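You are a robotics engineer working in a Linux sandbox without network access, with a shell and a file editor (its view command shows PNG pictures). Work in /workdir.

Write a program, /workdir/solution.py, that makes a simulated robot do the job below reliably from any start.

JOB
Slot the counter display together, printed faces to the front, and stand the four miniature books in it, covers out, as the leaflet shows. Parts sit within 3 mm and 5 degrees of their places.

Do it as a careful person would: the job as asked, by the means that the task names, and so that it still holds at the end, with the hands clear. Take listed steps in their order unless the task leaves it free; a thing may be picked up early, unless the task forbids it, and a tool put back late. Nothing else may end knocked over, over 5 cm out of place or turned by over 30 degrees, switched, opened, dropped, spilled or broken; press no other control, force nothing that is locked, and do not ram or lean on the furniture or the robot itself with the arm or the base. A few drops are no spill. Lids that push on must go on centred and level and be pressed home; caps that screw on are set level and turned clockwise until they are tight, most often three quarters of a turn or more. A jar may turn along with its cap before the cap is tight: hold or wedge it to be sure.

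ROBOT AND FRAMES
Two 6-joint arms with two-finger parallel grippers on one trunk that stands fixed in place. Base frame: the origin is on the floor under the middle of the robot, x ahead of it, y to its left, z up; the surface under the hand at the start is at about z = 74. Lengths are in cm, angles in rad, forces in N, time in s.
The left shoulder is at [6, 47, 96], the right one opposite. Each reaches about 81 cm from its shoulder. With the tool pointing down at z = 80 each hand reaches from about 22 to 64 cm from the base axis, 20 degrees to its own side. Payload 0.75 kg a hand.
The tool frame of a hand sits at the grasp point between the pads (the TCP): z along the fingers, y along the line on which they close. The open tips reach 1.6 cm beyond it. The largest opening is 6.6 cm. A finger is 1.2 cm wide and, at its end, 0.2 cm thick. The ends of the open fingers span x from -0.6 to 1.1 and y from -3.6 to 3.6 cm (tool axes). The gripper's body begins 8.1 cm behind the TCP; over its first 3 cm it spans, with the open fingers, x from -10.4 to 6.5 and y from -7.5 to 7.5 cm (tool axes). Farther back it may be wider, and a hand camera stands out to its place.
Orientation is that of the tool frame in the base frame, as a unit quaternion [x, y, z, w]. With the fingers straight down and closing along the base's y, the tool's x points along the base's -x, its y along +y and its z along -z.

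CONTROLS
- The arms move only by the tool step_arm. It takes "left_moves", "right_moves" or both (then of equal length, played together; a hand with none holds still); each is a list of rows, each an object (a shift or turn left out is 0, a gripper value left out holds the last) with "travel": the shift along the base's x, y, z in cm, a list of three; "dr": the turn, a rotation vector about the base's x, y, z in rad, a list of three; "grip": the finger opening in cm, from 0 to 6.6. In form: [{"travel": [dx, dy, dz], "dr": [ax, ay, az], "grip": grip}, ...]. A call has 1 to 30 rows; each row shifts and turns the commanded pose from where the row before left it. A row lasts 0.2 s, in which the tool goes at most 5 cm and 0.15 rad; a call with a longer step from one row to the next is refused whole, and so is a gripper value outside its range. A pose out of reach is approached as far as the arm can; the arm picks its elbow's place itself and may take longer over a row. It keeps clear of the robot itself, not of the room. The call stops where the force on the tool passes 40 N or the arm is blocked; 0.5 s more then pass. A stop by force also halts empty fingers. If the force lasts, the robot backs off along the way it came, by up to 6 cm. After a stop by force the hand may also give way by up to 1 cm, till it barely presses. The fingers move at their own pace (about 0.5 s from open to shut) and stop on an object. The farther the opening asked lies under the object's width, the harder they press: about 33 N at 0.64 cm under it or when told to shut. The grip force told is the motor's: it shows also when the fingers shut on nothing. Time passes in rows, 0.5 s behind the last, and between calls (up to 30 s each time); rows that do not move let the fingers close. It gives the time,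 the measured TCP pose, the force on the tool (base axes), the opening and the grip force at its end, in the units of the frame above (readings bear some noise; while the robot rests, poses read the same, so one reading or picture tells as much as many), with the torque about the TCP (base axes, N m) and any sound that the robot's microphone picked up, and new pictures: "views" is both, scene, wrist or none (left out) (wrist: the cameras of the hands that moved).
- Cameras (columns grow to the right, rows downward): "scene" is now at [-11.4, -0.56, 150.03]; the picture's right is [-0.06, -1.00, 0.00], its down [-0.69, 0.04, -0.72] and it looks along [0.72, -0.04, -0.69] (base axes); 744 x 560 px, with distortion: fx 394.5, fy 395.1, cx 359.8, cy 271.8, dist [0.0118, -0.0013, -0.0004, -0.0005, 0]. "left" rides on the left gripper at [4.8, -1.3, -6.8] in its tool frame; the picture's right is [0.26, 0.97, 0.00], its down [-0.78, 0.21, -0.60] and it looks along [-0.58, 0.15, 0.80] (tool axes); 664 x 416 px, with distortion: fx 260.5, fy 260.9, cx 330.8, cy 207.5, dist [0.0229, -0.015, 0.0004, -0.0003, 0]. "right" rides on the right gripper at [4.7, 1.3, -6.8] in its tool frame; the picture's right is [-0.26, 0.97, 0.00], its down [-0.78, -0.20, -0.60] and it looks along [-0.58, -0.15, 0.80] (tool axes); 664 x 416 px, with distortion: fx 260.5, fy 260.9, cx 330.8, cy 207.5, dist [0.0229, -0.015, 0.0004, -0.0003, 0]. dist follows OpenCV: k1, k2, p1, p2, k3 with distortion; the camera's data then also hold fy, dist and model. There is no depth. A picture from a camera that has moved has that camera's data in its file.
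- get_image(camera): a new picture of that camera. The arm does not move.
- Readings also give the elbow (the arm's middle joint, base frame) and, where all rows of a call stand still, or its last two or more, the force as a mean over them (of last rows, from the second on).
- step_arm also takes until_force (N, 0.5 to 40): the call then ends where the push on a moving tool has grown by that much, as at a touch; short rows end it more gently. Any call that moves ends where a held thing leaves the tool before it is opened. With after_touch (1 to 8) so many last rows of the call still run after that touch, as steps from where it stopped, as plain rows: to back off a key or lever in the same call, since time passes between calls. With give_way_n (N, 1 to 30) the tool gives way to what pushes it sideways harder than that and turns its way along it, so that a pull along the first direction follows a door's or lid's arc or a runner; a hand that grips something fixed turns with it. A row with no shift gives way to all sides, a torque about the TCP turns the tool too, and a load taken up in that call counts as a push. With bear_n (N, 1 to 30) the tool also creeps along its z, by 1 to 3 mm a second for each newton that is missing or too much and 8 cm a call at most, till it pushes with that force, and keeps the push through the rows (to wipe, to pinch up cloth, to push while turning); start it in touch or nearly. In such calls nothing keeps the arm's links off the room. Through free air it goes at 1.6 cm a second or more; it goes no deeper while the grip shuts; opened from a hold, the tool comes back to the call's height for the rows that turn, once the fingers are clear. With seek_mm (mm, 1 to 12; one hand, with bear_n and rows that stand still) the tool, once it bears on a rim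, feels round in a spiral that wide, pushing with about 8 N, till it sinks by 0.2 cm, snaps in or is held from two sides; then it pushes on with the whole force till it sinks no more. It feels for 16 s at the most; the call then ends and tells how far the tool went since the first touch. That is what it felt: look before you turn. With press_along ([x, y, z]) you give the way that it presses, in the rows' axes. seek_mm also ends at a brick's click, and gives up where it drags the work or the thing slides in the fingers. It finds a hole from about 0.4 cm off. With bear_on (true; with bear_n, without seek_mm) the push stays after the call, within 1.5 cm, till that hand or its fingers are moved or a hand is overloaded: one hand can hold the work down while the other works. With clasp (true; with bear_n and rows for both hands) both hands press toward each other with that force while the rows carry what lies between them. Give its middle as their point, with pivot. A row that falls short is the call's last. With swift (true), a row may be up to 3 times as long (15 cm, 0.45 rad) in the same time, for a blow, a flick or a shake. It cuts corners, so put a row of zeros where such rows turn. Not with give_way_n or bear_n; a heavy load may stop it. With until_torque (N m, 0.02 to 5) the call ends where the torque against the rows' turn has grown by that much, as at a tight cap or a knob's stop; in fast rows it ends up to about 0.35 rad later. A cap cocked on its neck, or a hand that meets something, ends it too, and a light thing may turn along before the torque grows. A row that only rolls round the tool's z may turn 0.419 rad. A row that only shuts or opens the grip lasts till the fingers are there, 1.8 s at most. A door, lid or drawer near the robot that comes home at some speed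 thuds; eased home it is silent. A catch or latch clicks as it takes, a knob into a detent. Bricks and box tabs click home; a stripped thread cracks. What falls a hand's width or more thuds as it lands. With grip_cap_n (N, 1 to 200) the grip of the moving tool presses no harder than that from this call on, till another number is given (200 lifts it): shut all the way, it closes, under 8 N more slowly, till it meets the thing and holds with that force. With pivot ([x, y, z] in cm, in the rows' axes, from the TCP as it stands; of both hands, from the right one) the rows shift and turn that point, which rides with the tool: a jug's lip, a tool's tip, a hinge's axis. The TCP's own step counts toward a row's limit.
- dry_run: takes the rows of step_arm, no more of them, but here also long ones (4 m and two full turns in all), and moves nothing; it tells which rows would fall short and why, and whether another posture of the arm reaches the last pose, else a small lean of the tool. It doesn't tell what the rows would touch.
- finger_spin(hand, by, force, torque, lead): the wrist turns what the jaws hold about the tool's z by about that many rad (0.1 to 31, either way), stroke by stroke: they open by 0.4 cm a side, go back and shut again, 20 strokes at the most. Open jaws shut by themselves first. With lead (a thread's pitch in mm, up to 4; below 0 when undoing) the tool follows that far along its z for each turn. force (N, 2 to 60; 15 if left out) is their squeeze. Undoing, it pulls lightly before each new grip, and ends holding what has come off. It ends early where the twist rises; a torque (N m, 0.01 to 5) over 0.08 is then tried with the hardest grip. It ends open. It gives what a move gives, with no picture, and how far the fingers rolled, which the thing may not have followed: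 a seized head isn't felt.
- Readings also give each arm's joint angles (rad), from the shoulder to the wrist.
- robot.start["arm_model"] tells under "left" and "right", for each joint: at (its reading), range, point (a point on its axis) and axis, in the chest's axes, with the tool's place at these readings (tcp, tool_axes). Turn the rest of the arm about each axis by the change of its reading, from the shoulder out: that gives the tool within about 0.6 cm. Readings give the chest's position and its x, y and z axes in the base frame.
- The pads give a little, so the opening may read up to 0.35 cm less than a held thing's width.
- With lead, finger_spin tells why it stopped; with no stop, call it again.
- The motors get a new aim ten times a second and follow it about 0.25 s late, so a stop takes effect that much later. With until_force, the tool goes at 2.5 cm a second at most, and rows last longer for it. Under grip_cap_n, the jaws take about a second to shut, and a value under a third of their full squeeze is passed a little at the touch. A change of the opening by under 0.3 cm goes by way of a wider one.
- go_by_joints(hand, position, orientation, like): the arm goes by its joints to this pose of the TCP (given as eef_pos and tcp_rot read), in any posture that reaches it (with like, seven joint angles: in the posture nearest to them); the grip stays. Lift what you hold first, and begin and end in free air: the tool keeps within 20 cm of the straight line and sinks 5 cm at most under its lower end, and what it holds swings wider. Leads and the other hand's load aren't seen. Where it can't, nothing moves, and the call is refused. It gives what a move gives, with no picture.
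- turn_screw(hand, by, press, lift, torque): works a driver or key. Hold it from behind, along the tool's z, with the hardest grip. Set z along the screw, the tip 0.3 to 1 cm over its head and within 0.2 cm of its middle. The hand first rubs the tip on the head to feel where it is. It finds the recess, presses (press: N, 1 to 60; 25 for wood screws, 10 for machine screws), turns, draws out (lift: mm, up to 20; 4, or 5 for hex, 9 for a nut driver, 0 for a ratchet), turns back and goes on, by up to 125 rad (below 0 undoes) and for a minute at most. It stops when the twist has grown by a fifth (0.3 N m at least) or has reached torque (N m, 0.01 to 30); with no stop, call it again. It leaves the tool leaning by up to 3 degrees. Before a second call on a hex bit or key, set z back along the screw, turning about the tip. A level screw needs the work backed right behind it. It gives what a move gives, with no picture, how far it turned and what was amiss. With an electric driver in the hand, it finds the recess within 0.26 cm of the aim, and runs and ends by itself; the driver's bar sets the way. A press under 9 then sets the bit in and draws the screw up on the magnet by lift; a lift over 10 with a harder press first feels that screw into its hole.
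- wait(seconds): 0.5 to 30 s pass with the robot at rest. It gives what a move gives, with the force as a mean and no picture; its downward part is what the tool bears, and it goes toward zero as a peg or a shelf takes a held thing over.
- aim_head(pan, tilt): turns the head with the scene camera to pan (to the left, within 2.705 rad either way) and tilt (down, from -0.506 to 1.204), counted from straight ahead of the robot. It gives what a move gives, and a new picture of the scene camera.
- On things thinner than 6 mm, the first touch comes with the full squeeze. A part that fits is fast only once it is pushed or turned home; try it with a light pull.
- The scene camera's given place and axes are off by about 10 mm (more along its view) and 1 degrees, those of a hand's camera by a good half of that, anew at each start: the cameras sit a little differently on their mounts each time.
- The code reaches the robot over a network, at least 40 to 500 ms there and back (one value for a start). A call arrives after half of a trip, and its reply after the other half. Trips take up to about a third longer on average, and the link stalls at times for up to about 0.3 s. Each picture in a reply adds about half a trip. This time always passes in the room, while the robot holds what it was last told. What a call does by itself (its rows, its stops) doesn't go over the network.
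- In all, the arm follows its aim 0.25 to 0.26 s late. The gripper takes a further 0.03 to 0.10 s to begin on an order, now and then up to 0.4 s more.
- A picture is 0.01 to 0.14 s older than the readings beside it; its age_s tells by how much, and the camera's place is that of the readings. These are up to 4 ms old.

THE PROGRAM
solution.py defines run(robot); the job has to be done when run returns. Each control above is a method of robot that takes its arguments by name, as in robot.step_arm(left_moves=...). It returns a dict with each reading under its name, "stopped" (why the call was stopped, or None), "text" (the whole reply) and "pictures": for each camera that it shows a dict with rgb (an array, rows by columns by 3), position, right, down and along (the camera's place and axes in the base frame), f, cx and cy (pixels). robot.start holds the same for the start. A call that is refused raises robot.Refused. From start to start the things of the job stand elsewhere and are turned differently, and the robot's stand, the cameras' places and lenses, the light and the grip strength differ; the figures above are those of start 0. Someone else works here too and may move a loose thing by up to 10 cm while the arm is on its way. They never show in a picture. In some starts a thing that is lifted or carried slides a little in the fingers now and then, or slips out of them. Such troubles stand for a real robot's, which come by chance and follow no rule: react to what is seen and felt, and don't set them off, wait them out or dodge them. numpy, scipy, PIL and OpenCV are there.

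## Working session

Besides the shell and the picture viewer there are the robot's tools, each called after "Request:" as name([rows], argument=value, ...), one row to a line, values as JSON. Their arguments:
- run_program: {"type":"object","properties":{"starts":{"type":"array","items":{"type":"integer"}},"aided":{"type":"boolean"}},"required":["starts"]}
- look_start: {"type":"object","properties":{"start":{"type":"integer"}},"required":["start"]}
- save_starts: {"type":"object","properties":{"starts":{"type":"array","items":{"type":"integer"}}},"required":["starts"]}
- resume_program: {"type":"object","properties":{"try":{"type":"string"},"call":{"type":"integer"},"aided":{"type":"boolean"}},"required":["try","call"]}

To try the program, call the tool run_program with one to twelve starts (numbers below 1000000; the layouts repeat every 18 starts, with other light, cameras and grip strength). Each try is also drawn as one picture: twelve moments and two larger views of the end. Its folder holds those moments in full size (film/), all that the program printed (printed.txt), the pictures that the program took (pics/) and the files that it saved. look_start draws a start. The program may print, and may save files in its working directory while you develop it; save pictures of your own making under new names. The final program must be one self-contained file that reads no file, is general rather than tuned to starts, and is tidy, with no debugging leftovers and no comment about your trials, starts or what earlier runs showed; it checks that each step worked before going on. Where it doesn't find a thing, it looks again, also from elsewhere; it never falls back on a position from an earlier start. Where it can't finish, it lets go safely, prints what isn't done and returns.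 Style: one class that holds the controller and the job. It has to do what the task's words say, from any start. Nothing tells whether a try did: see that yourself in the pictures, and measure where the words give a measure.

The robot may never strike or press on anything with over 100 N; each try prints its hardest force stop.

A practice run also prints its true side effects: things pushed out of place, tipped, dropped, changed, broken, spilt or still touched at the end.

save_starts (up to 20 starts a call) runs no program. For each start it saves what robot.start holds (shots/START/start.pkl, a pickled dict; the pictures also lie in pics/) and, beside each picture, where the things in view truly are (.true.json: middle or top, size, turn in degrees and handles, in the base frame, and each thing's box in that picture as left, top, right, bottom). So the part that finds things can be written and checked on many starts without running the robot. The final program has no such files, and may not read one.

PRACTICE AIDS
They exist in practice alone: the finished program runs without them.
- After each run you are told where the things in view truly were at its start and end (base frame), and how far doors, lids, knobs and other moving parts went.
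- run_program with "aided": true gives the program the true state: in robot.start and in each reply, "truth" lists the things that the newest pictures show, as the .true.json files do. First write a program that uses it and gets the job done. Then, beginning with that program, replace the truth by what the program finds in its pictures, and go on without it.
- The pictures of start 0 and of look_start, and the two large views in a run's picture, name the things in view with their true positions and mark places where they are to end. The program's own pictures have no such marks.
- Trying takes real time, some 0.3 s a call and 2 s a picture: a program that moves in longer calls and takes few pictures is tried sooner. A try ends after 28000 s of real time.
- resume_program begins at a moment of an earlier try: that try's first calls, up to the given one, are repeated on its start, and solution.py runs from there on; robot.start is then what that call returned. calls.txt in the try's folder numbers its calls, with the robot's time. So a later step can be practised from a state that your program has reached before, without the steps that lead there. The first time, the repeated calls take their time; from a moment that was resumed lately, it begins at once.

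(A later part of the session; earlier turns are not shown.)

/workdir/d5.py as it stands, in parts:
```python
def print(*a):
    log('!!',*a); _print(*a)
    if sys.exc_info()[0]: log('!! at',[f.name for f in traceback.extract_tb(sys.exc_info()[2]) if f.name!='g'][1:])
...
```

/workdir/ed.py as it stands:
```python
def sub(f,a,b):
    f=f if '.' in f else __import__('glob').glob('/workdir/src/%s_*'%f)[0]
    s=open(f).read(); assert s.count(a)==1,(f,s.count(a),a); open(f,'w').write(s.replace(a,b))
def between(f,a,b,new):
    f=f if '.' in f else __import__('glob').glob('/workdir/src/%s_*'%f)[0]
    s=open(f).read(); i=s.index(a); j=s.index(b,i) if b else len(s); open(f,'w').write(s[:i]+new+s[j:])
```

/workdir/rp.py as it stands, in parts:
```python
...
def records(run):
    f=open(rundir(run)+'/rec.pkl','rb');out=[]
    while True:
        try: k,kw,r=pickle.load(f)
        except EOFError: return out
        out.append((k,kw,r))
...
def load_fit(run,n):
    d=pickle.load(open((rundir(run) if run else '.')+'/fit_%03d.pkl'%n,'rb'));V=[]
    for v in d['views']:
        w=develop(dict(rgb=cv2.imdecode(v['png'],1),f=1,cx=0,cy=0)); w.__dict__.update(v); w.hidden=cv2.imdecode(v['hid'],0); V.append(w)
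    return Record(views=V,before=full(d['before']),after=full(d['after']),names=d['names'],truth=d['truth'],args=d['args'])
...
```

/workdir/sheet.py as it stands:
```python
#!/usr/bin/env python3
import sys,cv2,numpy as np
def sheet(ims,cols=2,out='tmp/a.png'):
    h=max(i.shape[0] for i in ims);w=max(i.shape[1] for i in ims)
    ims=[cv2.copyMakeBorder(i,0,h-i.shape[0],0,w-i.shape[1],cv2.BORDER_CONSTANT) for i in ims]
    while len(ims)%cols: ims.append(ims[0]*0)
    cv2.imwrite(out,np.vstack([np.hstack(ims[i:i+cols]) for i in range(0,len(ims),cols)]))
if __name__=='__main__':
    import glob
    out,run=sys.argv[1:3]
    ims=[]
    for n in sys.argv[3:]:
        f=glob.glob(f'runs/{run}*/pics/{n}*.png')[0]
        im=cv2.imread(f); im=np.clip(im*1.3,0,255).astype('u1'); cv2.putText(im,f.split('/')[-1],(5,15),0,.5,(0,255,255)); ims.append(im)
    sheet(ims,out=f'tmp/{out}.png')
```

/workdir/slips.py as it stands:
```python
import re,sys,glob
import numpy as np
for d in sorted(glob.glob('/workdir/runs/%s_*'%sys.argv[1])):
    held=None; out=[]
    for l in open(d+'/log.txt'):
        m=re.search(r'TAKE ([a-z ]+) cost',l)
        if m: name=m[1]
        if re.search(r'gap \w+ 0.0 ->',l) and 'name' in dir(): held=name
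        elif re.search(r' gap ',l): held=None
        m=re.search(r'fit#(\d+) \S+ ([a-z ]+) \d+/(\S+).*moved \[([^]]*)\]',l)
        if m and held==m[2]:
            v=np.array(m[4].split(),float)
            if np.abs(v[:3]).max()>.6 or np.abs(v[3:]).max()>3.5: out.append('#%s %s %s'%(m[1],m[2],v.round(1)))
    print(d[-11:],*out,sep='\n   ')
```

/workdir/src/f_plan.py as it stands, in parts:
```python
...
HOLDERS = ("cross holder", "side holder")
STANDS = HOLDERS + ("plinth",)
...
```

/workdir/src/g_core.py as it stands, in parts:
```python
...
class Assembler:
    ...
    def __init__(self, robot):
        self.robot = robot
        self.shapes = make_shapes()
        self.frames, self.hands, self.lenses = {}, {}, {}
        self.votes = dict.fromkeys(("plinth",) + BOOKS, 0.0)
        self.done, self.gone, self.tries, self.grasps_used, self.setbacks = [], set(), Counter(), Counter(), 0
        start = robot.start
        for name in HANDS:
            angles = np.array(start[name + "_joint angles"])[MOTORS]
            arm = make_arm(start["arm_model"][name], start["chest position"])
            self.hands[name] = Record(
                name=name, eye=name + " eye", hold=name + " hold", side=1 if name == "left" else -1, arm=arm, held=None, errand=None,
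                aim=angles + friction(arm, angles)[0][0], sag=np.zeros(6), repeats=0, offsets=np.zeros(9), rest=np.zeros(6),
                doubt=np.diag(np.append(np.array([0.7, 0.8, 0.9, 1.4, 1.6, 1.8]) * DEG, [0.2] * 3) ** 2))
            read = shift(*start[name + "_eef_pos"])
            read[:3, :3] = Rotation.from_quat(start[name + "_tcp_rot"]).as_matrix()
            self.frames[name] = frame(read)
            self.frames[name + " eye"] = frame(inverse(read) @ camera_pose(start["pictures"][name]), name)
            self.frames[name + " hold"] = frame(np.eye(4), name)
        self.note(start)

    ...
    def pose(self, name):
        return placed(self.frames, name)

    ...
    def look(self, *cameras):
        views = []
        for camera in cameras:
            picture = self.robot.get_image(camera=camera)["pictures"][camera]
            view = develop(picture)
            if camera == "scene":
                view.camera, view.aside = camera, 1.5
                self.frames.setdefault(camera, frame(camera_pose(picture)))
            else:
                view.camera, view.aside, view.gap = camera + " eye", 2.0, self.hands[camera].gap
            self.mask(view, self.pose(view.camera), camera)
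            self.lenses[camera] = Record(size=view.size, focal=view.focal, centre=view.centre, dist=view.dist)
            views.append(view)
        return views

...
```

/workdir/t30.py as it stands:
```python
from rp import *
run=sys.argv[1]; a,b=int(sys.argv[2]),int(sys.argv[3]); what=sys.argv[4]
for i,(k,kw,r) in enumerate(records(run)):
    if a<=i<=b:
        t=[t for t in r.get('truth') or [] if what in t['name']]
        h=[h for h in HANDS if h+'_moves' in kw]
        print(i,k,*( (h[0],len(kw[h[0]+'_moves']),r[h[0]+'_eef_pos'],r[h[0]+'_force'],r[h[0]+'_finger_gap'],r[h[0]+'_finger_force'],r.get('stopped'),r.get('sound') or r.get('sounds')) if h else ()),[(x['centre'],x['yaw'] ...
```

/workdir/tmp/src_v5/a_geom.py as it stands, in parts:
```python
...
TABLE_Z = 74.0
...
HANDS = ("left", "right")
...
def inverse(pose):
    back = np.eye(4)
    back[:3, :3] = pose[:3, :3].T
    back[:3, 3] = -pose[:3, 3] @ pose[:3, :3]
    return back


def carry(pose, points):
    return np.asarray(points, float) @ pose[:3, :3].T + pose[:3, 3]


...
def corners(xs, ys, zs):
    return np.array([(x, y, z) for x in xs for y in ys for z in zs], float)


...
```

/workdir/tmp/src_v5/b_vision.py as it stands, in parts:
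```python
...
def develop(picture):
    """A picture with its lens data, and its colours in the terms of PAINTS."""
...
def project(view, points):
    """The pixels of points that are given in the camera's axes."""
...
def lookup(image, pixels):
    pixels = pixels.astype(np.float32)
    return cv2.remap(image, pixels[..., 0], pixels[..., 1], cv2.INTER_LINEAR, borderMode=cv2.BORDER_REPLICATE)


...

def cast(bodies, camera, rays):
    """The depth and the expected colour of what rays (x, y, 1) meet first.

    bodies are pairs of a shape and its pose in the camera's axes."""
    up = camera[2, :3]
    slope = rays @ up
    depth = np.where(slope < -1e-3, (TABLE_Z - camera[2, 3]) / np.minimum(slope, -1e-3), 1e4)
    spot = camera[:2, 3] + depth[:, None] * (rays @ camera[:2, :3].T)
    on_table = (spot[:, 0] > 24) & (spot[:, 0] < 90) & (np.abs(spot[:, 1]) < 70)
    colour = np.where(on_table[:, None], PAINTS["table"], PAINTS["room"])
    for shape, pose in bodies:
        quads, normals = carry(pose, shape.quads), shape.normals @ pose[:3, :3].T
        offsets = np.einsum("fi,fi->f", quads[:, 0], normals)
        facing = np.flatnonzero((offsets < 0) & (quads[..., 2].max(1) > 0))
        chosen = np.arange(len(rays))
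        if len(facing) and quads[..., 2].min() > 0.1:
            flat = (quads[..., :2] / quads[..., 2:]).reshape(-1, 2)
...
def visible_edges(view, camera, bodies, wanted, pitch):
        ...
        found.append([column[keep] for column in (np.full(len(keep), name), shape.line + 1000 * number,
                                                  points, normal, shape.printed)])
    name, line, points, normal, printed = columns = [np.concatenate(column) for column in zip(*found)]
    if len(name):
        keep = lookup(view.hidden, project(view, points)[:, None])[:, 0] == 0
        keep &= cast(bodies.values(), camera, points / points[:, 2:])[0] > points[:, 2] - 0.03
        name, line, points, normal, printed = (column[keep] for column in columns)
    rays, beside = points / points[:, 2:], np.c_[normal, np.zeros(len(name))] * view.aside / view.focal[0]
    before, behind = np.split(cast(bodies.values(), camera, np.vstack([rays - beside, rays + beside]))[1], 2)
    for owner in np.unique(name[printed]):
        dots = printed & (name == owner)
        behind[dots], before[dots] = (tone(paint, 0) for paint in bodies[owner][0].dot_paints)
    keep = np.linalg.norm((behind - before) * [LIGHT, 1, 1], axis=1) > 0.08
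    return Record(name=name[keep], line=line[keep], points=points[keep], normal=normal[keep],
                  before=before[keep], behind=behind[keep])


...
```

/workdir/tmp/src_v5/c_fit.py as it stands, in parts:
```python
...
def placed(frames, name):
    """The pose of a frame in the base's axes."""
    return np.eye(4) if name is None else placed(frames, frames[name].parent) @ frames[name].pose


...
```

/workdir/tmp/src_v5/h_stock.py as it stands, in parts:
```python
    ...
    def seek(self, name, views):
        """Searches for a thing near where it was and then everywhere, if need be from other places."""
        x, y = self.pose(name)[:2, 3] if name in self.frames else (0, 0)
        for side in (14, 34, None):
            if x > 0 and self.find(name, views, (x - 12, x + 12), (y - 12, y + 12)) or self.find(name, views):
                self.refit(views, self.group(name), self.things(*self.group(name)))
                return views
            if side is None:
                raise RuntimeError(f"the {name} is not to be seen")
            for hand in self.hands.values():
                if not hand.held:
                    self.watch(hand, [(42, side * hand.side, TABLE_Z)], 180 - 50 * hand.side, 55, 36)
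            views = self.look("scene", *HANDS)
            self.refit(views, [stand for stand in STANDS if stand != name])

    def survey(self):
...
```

```bash
cd /workdir && python3 t30.py 026_start79 266 276 lip | cut -c1-280; grep -h "" runs/023_start39/printed.txt | cut -c1-200; python3 t30.py 026_start69 15 26 plinth | cut -c1-280; for r in 021 023 024 026; do python3 slips.py $r; done | cut -c1-120
```

```text
266 step_arm right 18 [29.5, -38.82, 78.47] [1.4, -0.1, 1.5] 2.17 0.1 None None [([29.5, -38.8, 76.6], -80.0, 0)]
267 step_arm right 1 [29.5, -38.82, 78.46] [2.1, 0.4, 0.0] 0.19 33.2 None None [([29.5, -38.8, 76.6], -80.0, 0)]
268 step_arm right 6 [29.45, -38.96, 80.82] [-1.0, -0.8, -2.3] 0.19 33.1 None None [([29.3, -38.9, 79.0], -80.0, 0)]
269 step_arm right 30 [37.45, -33.99, 96.87] [0.6, 0.3, 0.3] 0.0 25.8 stopped in row 13 (right hand): the held thing left the tool; the commanded pose is now the measured one None [([36.1, -35.1, 74.9], -77.0, 90)]
270 wait [([36.1, -35.1, 74.9], -77.0, 90)]
271 step_arm right 1 [37.44, -34.01, 96.85] [0.7, -0.6, 0.2] 0.0 25.8 None None [([36.1, -35.1, 74.9], -77.0, 90)]
272 step_arm right 1 [37.44, -34.03, 96.85] [0.0, 0.2, 0.9] 1.19 0.1 None None [([36.1, -35.1, 74.9], -77.0, 90)]
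273 step_arm right 7 [38.52, -34.09, 101.38] [-3.3, -0.6, -1.3] 1.19 0.2 None None [([36.1, -35.1, 74.9], -77.0, 90)]
274 step_arm left 12 [31.69, 37.83, 100.1] [2.7, -0.9, 0.1] 6.59 0.1 None None [([36.1, -35.1, 74.9], -77.0, 90)]
275 step_arm right 23 [31.51, -38.11, 99.98] [2.4, 0.5, 1.4] 6.6 0.0 None None [([36.1, -35.1, 74.9], -77.0, 90)]
276 get_image [([36.1, -35.1, 74.9], -77.0, 90)]
Trouble: the left arm was stopped: stopped in row 6 (left hand): the held thing left the tool; the commanded pose is now the measured one
Trouble: the left arm was stopped: stopped in row 6 (left hand): the held thing left the tool; the commanded pose is now the measured one
The display is assembled and the books are in it.
15 get_image [([37.5, -5.6, 75.0], 93.0, 0)]
16 get_image [([37.5, -5.6, 75.0], 93.0, 0)]
17 step_arm right 10 [33.53, 2.48, 78.29] [0.0, 1.3, 0.9] 2.89 0.1 None None [([37.5, -5.6, 75.0], 93.0, 0)]
18 step_arm right 15 [33.56, 2.62, 77.57] [-0.9, -3.1, 6.1] 2.97 0.9 None None [([37.5, -5.6, 75.0], 93.0, 0)]
19 step_arm right 1 [33.57, 2.76, 77.78] [1.8, 2.8, 1.0] 2.9 0.1 None None [([37.5, -5.6, 75.0], 93.0, 0)]
20 step_arm right 1 [33.57, 2.77, 77.69] [2.3, 3.7, -0.5] 2.72 0.0 None None [([37.5, -5.6, 75.0], 93.0, 0)]
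21 step_arm right 6 [33.48, 2.74, 82.92] [-0.7, 0.8, -0.8] 2.72 0.1 None None [([37.5, -5.6, 75.0], 93.0, 0)]
22 get_image [([37.5, -5.6, 75.0], 93.0, 0)]
23 get_image [([37.5, -5.6, 75.0], 93.0, 0)]
24 step_arm right 3 [33.42, 2.61, 82.11] [1.6, 1.3, 1.9] 2.9 0.0 None None [([37.5, -5.6, 75.0], 93.0, 0)]
25 get_image [([37.5, -5.6, 75.0], 93.0, 0)]
26 get_image [([37.5, -5.6, 75.0], 93.0, 0)]
021_start18
   #4 step [-0.6  0.2  0.3  1.8 -0.4 -0.3]
   #24 step [-0.  -0.2 -0.8  0.8 -0.3 -0.4]
   #28 step [-0.7  0.   0.  -0.1  8.1 -0.2]
   #31 step [ 0.4  0.   0.  -0.  -4.   0.2]
   #32 step [ 0.5 -0.   0.1 -0.2 -4.8  0.3]
021_start19
   #25 step [ 0.   0.  -0.7  0.3  1.  -0. ]
021_start21
021_start22
   #23 step [-0.9  0.  -0.2  0.5 10.5 -0.7]
023_start38
   #87 green [ 0.1  0.1 -0.8 -0.  -1.2  0.6]
023_start39
023_start41
023_start44
023_start46
   #12 left side [ 1.1 -0.2 -0.1 -0.5 -0.1 -0.1]
023_start47
   #46 back [ 0.8  0.1 -0.   0.4 -3.2 -0. ]
023_start48
   #77 red [ 0.1 -0.4 -0.7 -2.9 -1.4 -0.2]
023_start49
   #19 right side [-0.2  0.2 -0.7  0.3  0.9 -0.8]
024_start50
024_start51
024_start52
   #26 right side [ 0.7 -0.  -0.5  0.7 -2.8  0.4]
   #64 back [ 2.5  0.1  0.6  0.4 -9.3 -0.2]
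024_start53
024_start54
   #41 back [ 0.4  0.  -0.8  0.4 -0.9 -0.3]
   #60 lip [ 0.1 -0.1 -0.7 -0.8 -0.5 -0.2]
   #68 header [ 0.2 -0.1 -0.6  0.5 -1.1  0. ]
024_start55
024_start57
024_start58
   #34 back [ 0.7  0.   0.  -0.  -2.5  0.1]
024_start60
   #31 right side [-0.3 -0.6 -0.2 -1.   1.7  0.5]
024_start61
   #10 left side [ 1.1 -0.2 -0.1  0.5 -0.1  0.6]
   #65 lip [ 0.1  0.1 -0.6  0.4  0.1 -0. ]
024_start63
024_start67
   #47 back [-0.8  0.1  0.1  0.3  3.   0. ]
   #50 back [ 0.9  0.   0.   0.2 -3.3 -0.1]
026_start68
026_start69
026_start70
026_start71
026_start73
   #17 right side [ 0.7  0.   0.  -0.4 -4.5 -0.3]
   #18 right side [-0.1  0.1 -0.2  1.   3.7  0.4]
   #38 back [ 0.6 -0.  -0.  -0.1 -2.1 -0.3]
026_start76
026_start78
026_start79
   #10 left side [ 1.3 -0.3 -0.1 -0.5 -0.9 -0.4]
   #18 right side [ 0.1  0.1 -0.7  1.3 -0.2  0.1]
026_start80
   #42 back [ 1.1 -0.1 -0.  -0.7 -4.2 -0.1]
   #45 back [ 1.3  0.1 -0.   0.2 -4.6 -0.2]
026_start81
   #54 back [ 0.6  0.   0.1  0.  -2.4 -0. ]
026_start82
026_start85
```

```bash
cd /workdir && for r in 78 85 71; do echo == $r; grep -B3 "^!! Trouble" runs/026_start$r/log.txt | grep -v "^--" | grep "fit#\|Trouble" | cut -c1-170; done; echo == 81;  W=200 ./lg2 026_start81 | grep "DRAG\|gap\|THRUST\|Trouble" | head -50 | cut -c1-120
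```

```text
== 78
[38 84s]   fit#7 right+scene plinth 256/0.38 moved [0. 0. 0. 0. 0. 0.] err [ 0.  -0.2  0. ] 0.0 1.0s
[38 84s]   fit#8 right+scene plinth 256/0.38 moved [0. 0. 0. 0. 0. 0.] err [ 0.  -0.2  0. ] 0.0 0.7s
!! Trouble: the plinth is not where it was
[111 226s]   fit#24 right+scene step 106/0.42 moved [0. 0. 0. 0. 0. 0.] err [ 0.1  -0.46  0.  ] -0.6 0.6s
[111 226s]   fit#25 right+scene step 105/0.42 moved [0. 0. 0. 0. 0. 0.] err [ 0.1  -0.46  0.  ] -0.6 0.7s
!! Trouble: the step is not where it was
[121 254s]   fit#27 right+scene step 105/0.41 moved [0. 0. 0. 0. 0. 0.] err [ 0.18 -0.45  0.  ] -0.6 0.9s
[121 254s]   fit#28 right+scene step 101/0.41 moved [0. 0. 0. 0. 0. 0.] err [ 0.18 -0.45  0.  ] -0.6 0.8s
!! Trouble: the step is not where it was
[131 281s]   fit#30 right+scene step 104/0.34 moved [0. 0. 0. 0. 0. 0.] err [ 0.2  -0.47  0.  ] -0.5 0.6s
[131 281s]   fit#31 right+scene step 99/0.34 moved [0. 0. 0. 0. 0. 0.] err [ 0.2  -0.47  0.  ] -0.5 0.7s
!! Trouble: the step is not where it was
[342 698s]   fit#83 left+scene red 65/0.49 moved [0. 0. 0. 0. 0. 0.] err [ 0.47 -0.16  0.02] -0.5 1.6s
[342 698s]   fit#84 left+scene red 65/0.49 moved [0. 0. 0. 0. 0. 0.] err [ 0.47 -0.16  0.02] -0.5 1.8s
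!! Trouble: the red is not where it was
== 85
[13 42s]   fit#2 right+scene step 149/0.41 moved [0. 0. 0. 0. 0. 0.] err [ 0.09 -0.05 -0.  ] 0.3 1.0s
[13 42s]   fit#3 right+scene step 149/0.41 moved [0. 0. 0. 0. 0. 0.] err [ 0.09 -0.05 -0.  ] 0.3 0.9s
!! Trouble: the step is not where it was
[21 60s]   fit#5 right+scene step 111/0.32 moved [0. 0. 0. 0. 0. 0.] err [ 0.08 -0.03 -0.  ] 0.1 1.0s
[21 60s]   fit#6 right+scene step 105/0.30 moved [0. 0. 0. 0. 0. 0.] err [ 0.08 -0.03 -0.  ] 0.1 1.7s
!! Trouble: the step is not where it was
[29 78s]   fit#8 right+scene step 160/0.26 moved [0. 0. 0. 0. 0. 0.] err [ 0.08 -0.04 -0.  ] 0.1 1.5s
[29 78s]   fit#9 right+scene step 160/0.26 moved [0. 0. 0. 0. 0. 0.] err [ 0.08 -0.04 -0.  ] 0.1 1.1s
!! Trouble: the step is not where it was
[37 96s]   fit#11 right+scene step 117/0.30 moved [0. 0. 0. 0. 0. 0.] err [ 0.08 -0.03 -0.  ] 0.3 2.0s
[37 96s]   fit#12 right+scene step 114/0.31 moved [0. 0. 0. 0. 0. 0.] err [ 0.08 -0.03 -0.  ] 0.3 1.3s
!! Trouble: the step is not where it was
!! Trouble: there is no way to grasp the step
== 71
[29 72s]   fit#4 right+scene plinth 239/0.33 moved [0. 0. 0. 0. 0. 0.] err [-0.1 -0.5  0. ] 0.0 1.2s
[29 72s]   fit#5 right+scene plinth 239/0.34 moved [0. 0. 0. 0. 0. 0.] err [-0.1 -0.5  0. ] 0.0 0.6s
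!! Trouble: the plinth is not where it was
== 81
[10 13s] DRAG [48.88 -.34] 148 to [36. -2.5]
[18 58s] THRUST l miss [.03 .19 -.37] rot [-.3 -.2 -.3]
[20 61s] gap left 2.7 -> 2.67
[23 64s] DRAG [48.91 -.23] 148 to [36. -2.5]
[34 92s] THRUST l miss [.03 .09 -.38] rot [-.3 .3 .1]
[36 95s] gap left 2.7 -> 2.7
[39 97s] DRAG [48.87 -.32] 148 to [36. -2.5]
[48 120s] THRUST l miss [.09 -.29 -.45] rot [.6 .1 .1]
[50 122s] gap left 2.7 -> 2.65
[53 125s] DRAG [48.87 -.33] 148 to [36. -2.5]
[61 144s] THRUST l miss [-.01 .22 -.47] rot [-.6 -.2 -.2]
[63 147s] gap left 2.7 -> 2.77
[66 150s] DRAG [48.85 -.29] 148 to [36. -2.5]
[73 166s] THRUST l miss [-.06 .17 -.4] rot [-.4 -.1 .6]
[75 170s] gap left 2.7 -> 2.68
[78 172s] DRAG [48.83 -.26] 148 to [36. -2.5]
[85 189s] THRUST l miss [-.07 .21 -.49] rot [-.4 -.1 .2]
[87 192s] gap left 2.7 -> 2.67
!! Trouble: the plinth does not come to its place
[95 203s] DRAG [48.94 -.42] 148 to [36. -2.5]
[103 229s] THRUST l miss [-.07 -.04 -.04] rot [.1 -.3 -.2]
[104 230s] gap left .0 -> 2.32
[108 242s] gap left 2.7 -> 2.67
[120 276s] THRUST l miss [.12 .13 .08] rot [-.3 .1 .1]
[121 277s] gap left .0 -> .19
[133 310s] THRUST l miss [.06 -.02 .35] rot [.3 -.1 -.4]
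[137 318s] THRUST l miss [.04 .05 .2] rot [.1 -.4 .1]
[141 323s] gap left 2.2 -> 2.19
[153 354s] THRUST l miss [-.2 0 .01] rot [.3 0 -.2]
[154 355s] gap left .0 -> .2
[169 393s] THRUST l miss [.11 .02 .11] rot [-.2 -.2 .1]
[172 398s] THRUST l miss [.01 -.05 .03] rot [-.2 0 .]
[176 403s] gap left 2.2 -> 2.22
[187 428s] THRUST r miss [.17 -.07 .04] rot [.2 .3 -.3]
[188 430s] gap right .0 -> 3.88
[214 486s] THRUST r miss [-.13 -.01 .14] rot [-.2 .1 -.2]
[218 491s] gap right 5.0 -> 4.99
[229 517s] THRUST r miss [-.01 -.05 -.15] rot [.2 .5 -.6]
[230 519s] gap right .0 -> .2
[241 549s] THRUST r miss [.08 -.1 .01] rot [.2 -.2 .2]
[244 557s] THRUST r miss [-.32 -.01 .19] rot [.2 0 -.1]
[250 569s] THRUST r miss [.07 -.15 -.2] rot [-.1 -.2 .3]
[253 576s] THRUST r miss [-.1 -.04 .08] rot [.3 0 .1]
[256 584s] THRUST r miss [-.08 -.01 .15] rot [-.1 -.1 -.1]
[260 589s] gap right 1.2 -> 1.22
[272 620s] THRUST r miss [-.07 .08 .02] rot [.2 -.2 -.1]
[273 621s] gap right .0 -> .18
[284 659s] THRUST r miss [.02 .02 .07] rot [. -.1 .2]
[287 665s] THRUST r miss [-.08 -.03 .1] rot [-.1 .4 .5]
[290 670s] THRUST r miss [-.03 -.08 .08] rot [0 .2 .6]
```

```bash
cd /workdir && sed -n '/^if __name__/,$p' rp.py; python3 rp.py 026_start85 2z 8z; cp tmp/a.png tmp/b.png; python3 rp.py 026_start78 7 24z; cat src/c_fit.py
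```

```text
if __name__=='__main__':
    run=sys.argv[1]; ims=[]
    for a in sys.argv[2:]:
        f=load_fit(run,int(a.strip('bnz')))
        ims+=[overlay(v,f.before if 'b' in a else f.after,750,'auto',f.names[:1] if 'z' in a else None,'n' not in a) for v in f.views]
    sheet(ims,min(2,len(ims)))


# ---------------------------------------------------------------- fitting

def frame(pose, parent=None, shape=None):
    return Record(pose=pose, parent=parent, shape=shape)


def lineage(frames, name):
    return [] if name is None else [name] + lineage(frames, frames[name].parent)


def placed(frames, name):
    """The pose of a frame in the base's axes."""
    return np.eye(4) if name is None else placed(frames, frames[name].parent) @ frames[name].pose


def attach(frames, name, parent):
    frames[name].pose = inverse(placed(frames, parent)) @ placed(frames, name)
    frames[name].parent = parent


def slopes_of(frames, view, edges, free):
    """Pixels that each edge point moves along its normal with the free frames."""
    camera = placed(frames, view.camera)
    pull, spots = edge_pull(view, camera, edges.points, edges.normal), carry(camera, edges.points)
    names, owner = np.unique(edges.name, return_inverse=True)
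    slopes = [np.zeros((len(pull), 0))]
    for name in free:
        pose = placed(frames, name)
        moved = np.array([name in lineage(frames, other) for other in names], float)[owner]
        moved -= name in lineage(frames, view.camera)
        slopes += [part @ pose[:3, :3] * moved[:, None] for part in (pull, np.cross(spots - pose[:3, 3], pull))]
    return np.hstack(slopes)


def measure(frames, view, wanted, free, doubt, pitch):
    """Looks for the edges of the wanted things in one picture.

    doubt is a square root of the covariance of the free frames.  Where a hand
    is what is wanted, it is the outline of the camera's own fingers."""
    camera = placed(frames, view.camera)
    if wanted[0] in HANDS:
        edges, scores = finger_edges(view, inverse(frames[view.camera].pose), wanted[0]), finger_scores
    else:
        bodies = {name: (part.shape, inverse(camera) @ placed(frames, name)) for name, part in frames.items() if part.shape}
        edges, scores = visible_edges(view, camera, bodies, wanted, pitch), edge_scores
    if not len(edges.name):
        return None
    slopes = slopes_of(frames, view, edges, free)
    reach = np.clip(2.5 * np.percentile(np.linalg.norm(slopes @ doubt, axis=1), 90) + 3, 4, 80)
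    steps = np.arange(-np.ceil(3 * reach / view.aside) - 4, np.ceil(3 * reach / view.aside) + 5) * view.aside / 3
    pixels = project(view, edges.points)[:, None] + steps[:, None] * edges.normal[:, None]
    score = scores(view, edges, pixels) * within(view, pixels[:, 4:-4], 1)
    places, worth = edge_peaks(view, pixels, steps[4:-4], score)
    _, line, count = np.unique(edges.line, return_inverse=True, return_counts=True)
    return Record(name=edges.name, slopes=slopes, steps=steps[4:-4], score=score, places=places,
                  worth=worth, weight=1 / np.sqrt(1 + count[line] / 4), edges=edges, view=view)


def rough_step(sights, step, offset, doubt, random):
    """Adds to a step, within doubt, what puts most edge points on edges, by ever narrower sampling."""
    rows = [np.abs(sight.slopes @ doubt).max(1) > 0.1 for sight in sights]
    parts = [(sight.slopes[chosen], sight.score[chosen].astype(np.float32), sight.weight[chosen], sight.steps)
             for sight, chosen in zip(sights, rows) if chosen.any()]
    if not parts:
        return step
    _, sizes, modes = np.linalg.svd(np.vstack([part[0] for part in parts]) @ doubt, full_matrices=False)
    modes = modes[sizes / np.sqrt(sum(map(np.sum, rows))) > 0.25]
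    if not len(modes):
        return step
    doubt = doubt @ modes.T

    def merit(draws, root):
        total = -0.5 * ((draws + offset @ modes.T) ** 2).sum(1)
        for slopes, score, weight, steps in parts:
            stride = steps[1] - steps[0]
            blur = np.clip(0.3 * np.median(np.linalg.norm(slopes @ doubt @ root, axis=1)), 0.7, 5) / stride
            wide = cv2.GaussianBlur(cv2.dilate(score, np.ones((1, 2 * int(blur) + 1))), (6 * int(blur) + 3, 1), blur)
            columns = ((slopes @ doubt @ draws.T + (slopes @ step - steps[0])[:, None]) / stride).astype(np.float32)
            lines = np.repeat(np.arange(len(score), dtype=np.float32)[:, None], len(draws), 1)
            total += weight @ cv2.remap(wide, columns, lines, cv2.INTER_LINEAR)
        return total

    ends = [np.zeros(len(modes))]
    for width in (1.4, 0.9, 0.4):
        mean, root = ends[0], np.eye(len(modes)) * width
        for _ in range(3 + len(modes)):
            draws = mean + random.standard_normal((40 + 50 * len(modes), len(modes))) @ root.T
            draws[0] = mean
            best = draws[np.argsort(-merit(draws, root))[:6 + 3 * len(modes)]]
            mean = best[:len(best) // 2].mean(0)
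            root = np.linalg.cholesky(0.8 * np.cov(best.T).reshape(len(modes), -1) + 0.2 * root @ root.T)
        ends.append(mean)
    return step + doubt @ ends[np.argmax(merit(np.array(ends), 0 * root))]


def fine_step(sights, offset, sigma, widths):
    """The least-squares step onto the nearest edges, and its covariance."""
    slopes, places, worth, weight = (np.concatenate([getattr(sight, key) for sight in sights])
                                     for key in ("slopes", "places", "worth", "weight"))
    slopes = slopes * sigma
    step = np.zeros(len(sigma))
    for width in widths:
        share = worth * np.exp(-0.5 * ((places - (slopes @ step)[:, None]) / width) ** 2)
        share /= share.sum(1, keepdims=True) + 0.08
        trust = (share * worth).sum(1) * weight ** 2 / (0.6 * width) ** 2
        aim = (share * places).sum(1) / (share.sum(1) + 1e-9)
        normal = slopes.T @ (slopes * trust[:, None]) + np.eye(len(sigma))
        step = np.linalg.solve(normal, slopes.T @ (trust * aim) - offset)
    return step * sigma, np.linalg.inv(normal) * np.outer(sigma, sigma)


def fit(frames, views, wanted, free, rough=(1.0, 0.4), pitch=7):
    """Moves the free frames till the wanted things lie on their edges in the pictures.

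    free gives each frame's standard deviations about its own axes.  The result
    tells for each thing how many edge points should show, and what share does."""
    sigma = np.concatenate([np.maximum(free[name], 1e-6) for name in free])
    first = {name: frames[name].pose for name in free}
    moved, covariance = np.zeros(len(sigma)), np.diag(sigma ** 2)
    random = np.random.default_rng(0)
    stages = list(rough) + [(2.0, 1.6, 1.3, 1.1), (1.2, 1.0, 0.8, 0.8), (0.8, 0.7, 0.7)]
    for stage in stages:
        doubt = np.diag(sigma) * (stage if np.isscalar(stage) else 0)
        sights = [measure(frames, view, wanted, free, doubt, pitch * (1.5 if np.isscalar(stage) else 1)) for view in views]
        sights = [sight for sight in sights if sight]
        if not sights:
            return Record(count=dict.fromkeys(wanted, 0), share=dict.fromkeys(wanted, 0.0), sigma=dict(free), sights=[])
        if np.isscalar(stage):
            step = np.zeros(len(sigma))
            for own in np.arange(len(sigma)).reshape(-1, 6):
                step = rough_step(sights, step, (moved / sigma)[own] * stage, doubt[:, own], random)
        else:
            step, covariance = fine_step(sights, moved / sigma, sigma, stage)
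        moved += step
        for name, six in zip(free, moved.reshape(-1, 6)):
            frames[name].pose = first[name] @ twist(six)
    name = np.concatenate([sight.name for sight in sights])
    found = np.concatenate([(sight.worth * (np.abs(sight.places - (sight.slopes @ step)[:, None]) < 1.3)).max(1)
                            for sight in sights])
    return Record(count={key: int((name == key).sum()) for key in wanted},
                  share={key: float(np.minimum(found[name == key] / 0.4, 1).sum() / max((name == key).sum(), 1)) for key in wanted},
                  sigma=dict(zip(free, np.sqrt(np.diag(covariance)).reshape(-1, 6))), sights=sights)
```

View /workdir/tmp/b.png

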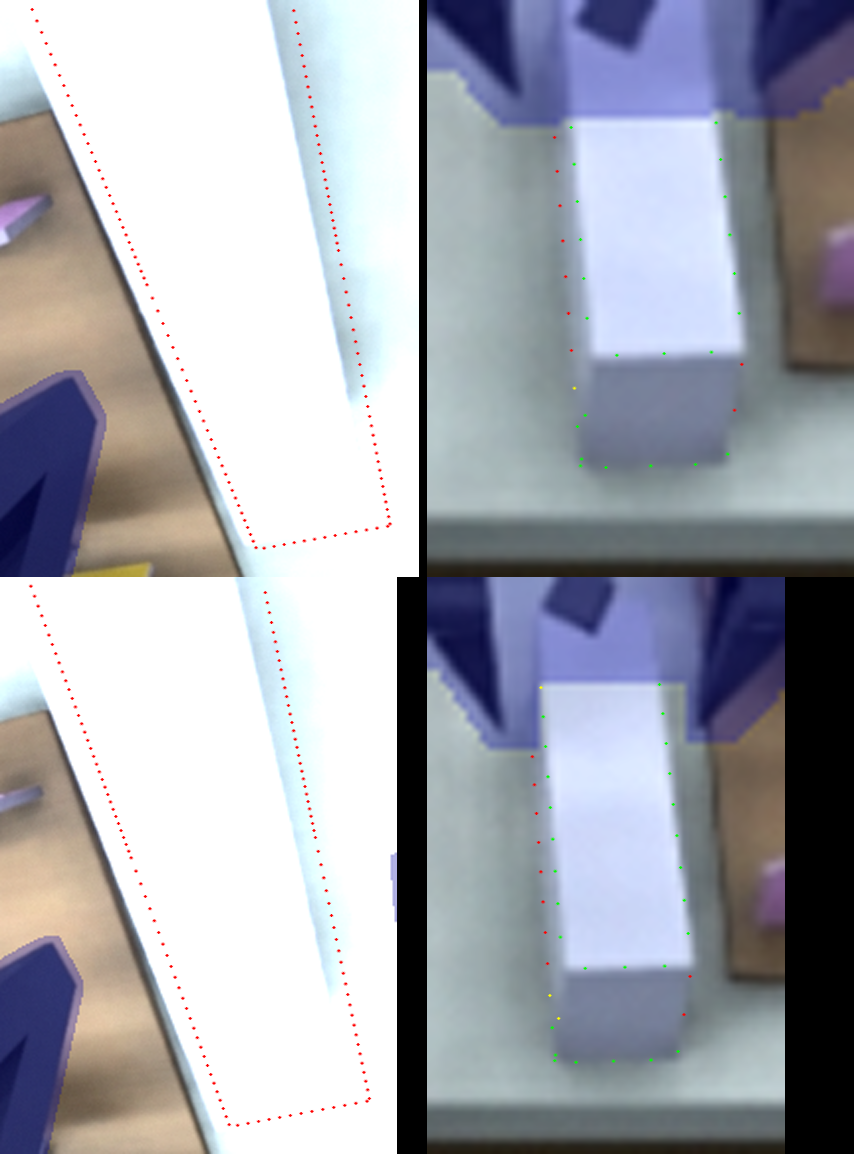

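View /workdir/tmp/a.png

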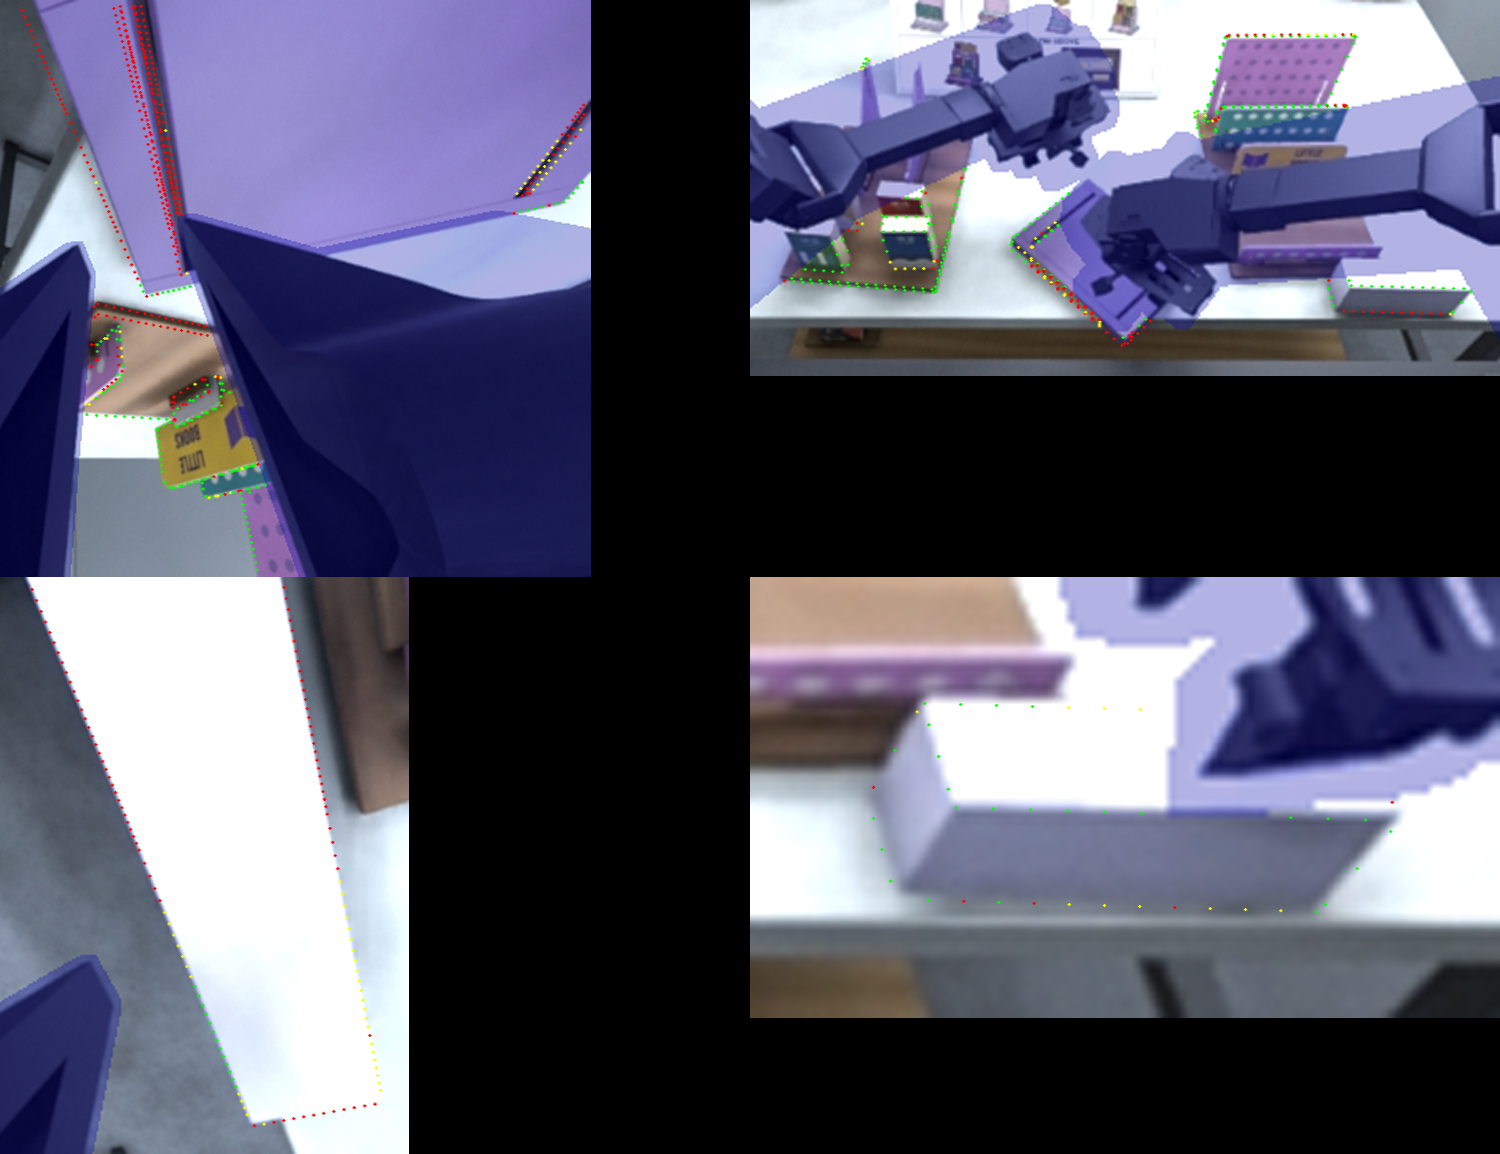

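```bash
cd /workdir && cat > t32.py <<'EOF'
from rp import *
for d in sorted(glob.glob('/workdir/runs/02[01346]_*')):
    run=os.path.basename(d); last={}; out=[]
    try: rec=records(run)
    except Exception: continue
    for i,(k,kw,r) in enumerate(rec):
        if 'left_eef_pos' in r: H=[np.array(r[h+'_eef_pos']) for h in HANDS]; G=[r[h+'_finger_gap'] for h in HANDS]; F=[r[h+'_finger_force'] for h in HANDS]
        for t in r.get('truth') or []:
            n=t['name']
            if n=='side panel': continue
            c=np.array(t['centre'])
            if n in last and np.linalg.norm(c-last[n][0])>1.5 and abs(c[2]-last[n][0][2])<1.2 and max(F)<10 and last[n][1]<10 and last[n][2]>=i-1: out.append('%d %s %s'%(i,n,(c-last[n][0]).round(1)))
            last[n]=c,max(F),i
    if out: print(run,out[:4])
f=load_fit('026_start85',2); v=f.views[0]; print(np.percentile(v.rgb.reshape(-1,3),[50,70,80,90,95],axis=0))
EOF
python3 t32.py
```

```text
021_start21 ['11 card step [1.  4.9 0. ]', '12 card step [0.3 1.6 0. ]']
024_start54 ['122 card step [ 2.6 -1.6  0. ]']
024_start60 ['11 display plinth [-1.4  0.8  0. ]', '12 display plinth [-1.9  1.4  0. ]', '13 display plinth [-1.9  1.2  0. ]']
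024_start63 ['26 display plinth [-5.6 -0.2  0. ]', '118 display plinth [ 3.8 -1.4  0. ]', '118 front lip [8.3 0.1 0. ]', '118 back panel [ 9.6 -5.9  0.1]']
[[131. 121. 140.]
 [187. 208. 218.]
 [213. 235. 247.]
 [226. 251. 255.]
 [236. 255. 255.]]
```

```bash
cd /workdir && cat > p3.py <<'EOF'
from ed import *
sub('b','''def cast(bodies, camera, rays):
    """The depth and the expected colour of what rays (x, y, 1) meet first.

    bodies are pairs of a shape and its pose in the camera's axes."""''','''def table_front(view, camera):
    """The x of the table's near edge, where the picture first becomes as light and grey as the table's top."""
    xs, ys = np.arange(18, 44, 0.25), np.arange(-45, 46, 1.5)
    pixels = project(view, carry(inverse(camera), corners(xs, ys, [TABLE_Z]))).reshape(len(xs), len(ys), 2)
    colours = lookup(view.colours, pixels)
    top = np.mean((colours[..., 0] > -0.25) & (np.linalg.norm(colours[..., 1:], axis=2) < 0.08), axis=1)
    if top.max() < 0.25:
        raise RuntimeError("the table is not to be seen")
    return xs[np.argmax(top > 0.5 * top.max())]


def cast(bodies, camera, rays, front=0.0):
    """The depth and the expected colour of what rays (x, y, 1) meet first.

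    bodies are pairs of a shape and its pose in the camera's axes.  The table begins at x = front."""''')
sub('b','(spot[:, 0] > 24)','(spot[:, 0] > front)')
sub('b','np.vstack([rays - beside, rays + beside]))[1], 2)','np.vstack([rays - beside, rays + beside]), view.front)[1], 2)')
sub('g','''            view = develop(picture)
''','''            view = develop(picture)
            view.front = self.front
''')
sub('g','''        self.frames, self.hands, self.lenses = {}, {}, {}
''','''        self.frames, self.hands, self.lenses, self.front = {}, {}, {}, 0.0
''')
sub('h','''        views = self.look("scene", *HANDS)
        for name in STANDS:
''','''        views = self.look("scene", *HANDS)
        for name in STANDS:
''')
EOF
python3 p3.py; cat > t33.py <<'EOF'
from rp import *
for d in sorted(glob.glob('/workdir/runs/02[346]_*'),key=lambda d:int(d.split('start')[1])%18):
    run=os.path.basename(d); f=load_fit(run,1); v=f.views[0]
    h=[f.after[n].pose[0,3] for n in HOLDERS]
    print(run,int(d.split('start')[1])%18,table_front(v,placed(f.after,'scene')),np.round(h,1))
EOF
python3 t33.py
```

```text
024_start54 0 27.75 [48.9 48. ]
026_start73 1 32.5 [52.8 51. ]
024_start55 1 32.5 [52.8 51. ]
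023_start38 2 27.5 [48.6 47.9]
023_start39 3 27.75 [46.7 47.7]
024_start57 3 27.75 [46.7 47.5]
026_start76 4 32.75 [54.1 53.7]
024_start58 4 32.75 [54.2 53.7]
023_start41 5 27.75 [47.9 45.5]
026_start78 6 27.75 [48.5 45.6]
024_start60 6 27.75 [48.4 45.6]
024_start61 7 22.5 [42.6 41.3]
026_start79 7 22.5 [42.5 41.4]
026_start80 8 32.5 [52.7 53.2]
023_start44 8 32.5 [52.6 53.1]
024_start63 9 23.0 [41.8 41.5]
026_start81 9 23.0 [42.  41.5]
023_start46 10 32.25 [51.1 51.1]
026_start82 10 32.25 [51.2 51.1]
023_start47 11 32.5 [54.  53.3]
023_start48 12 27.5 [47.3 48. ]
023_start49 13 27.5 [46.8 46.5]
024_start67 13 27.5 [46.8 46.6]
026_start85 13 27.5 [46.8 46.5]
026_start68 14 32.5 [52.4 52. ]
024_start50 14 32.25 [52.4 52. ]
024_start51 15 27.75 [47.8 45.8]
026_start69 15 27.5 [47.8 45.6]
024_start52 16 27.5 [47.6 44.6]
026_start70 16 27.5 [47.5 44.4]
026_start71 17 27.75 [48.5 47. ]
024_start53 17 27.75 [48.3 47. ]
```

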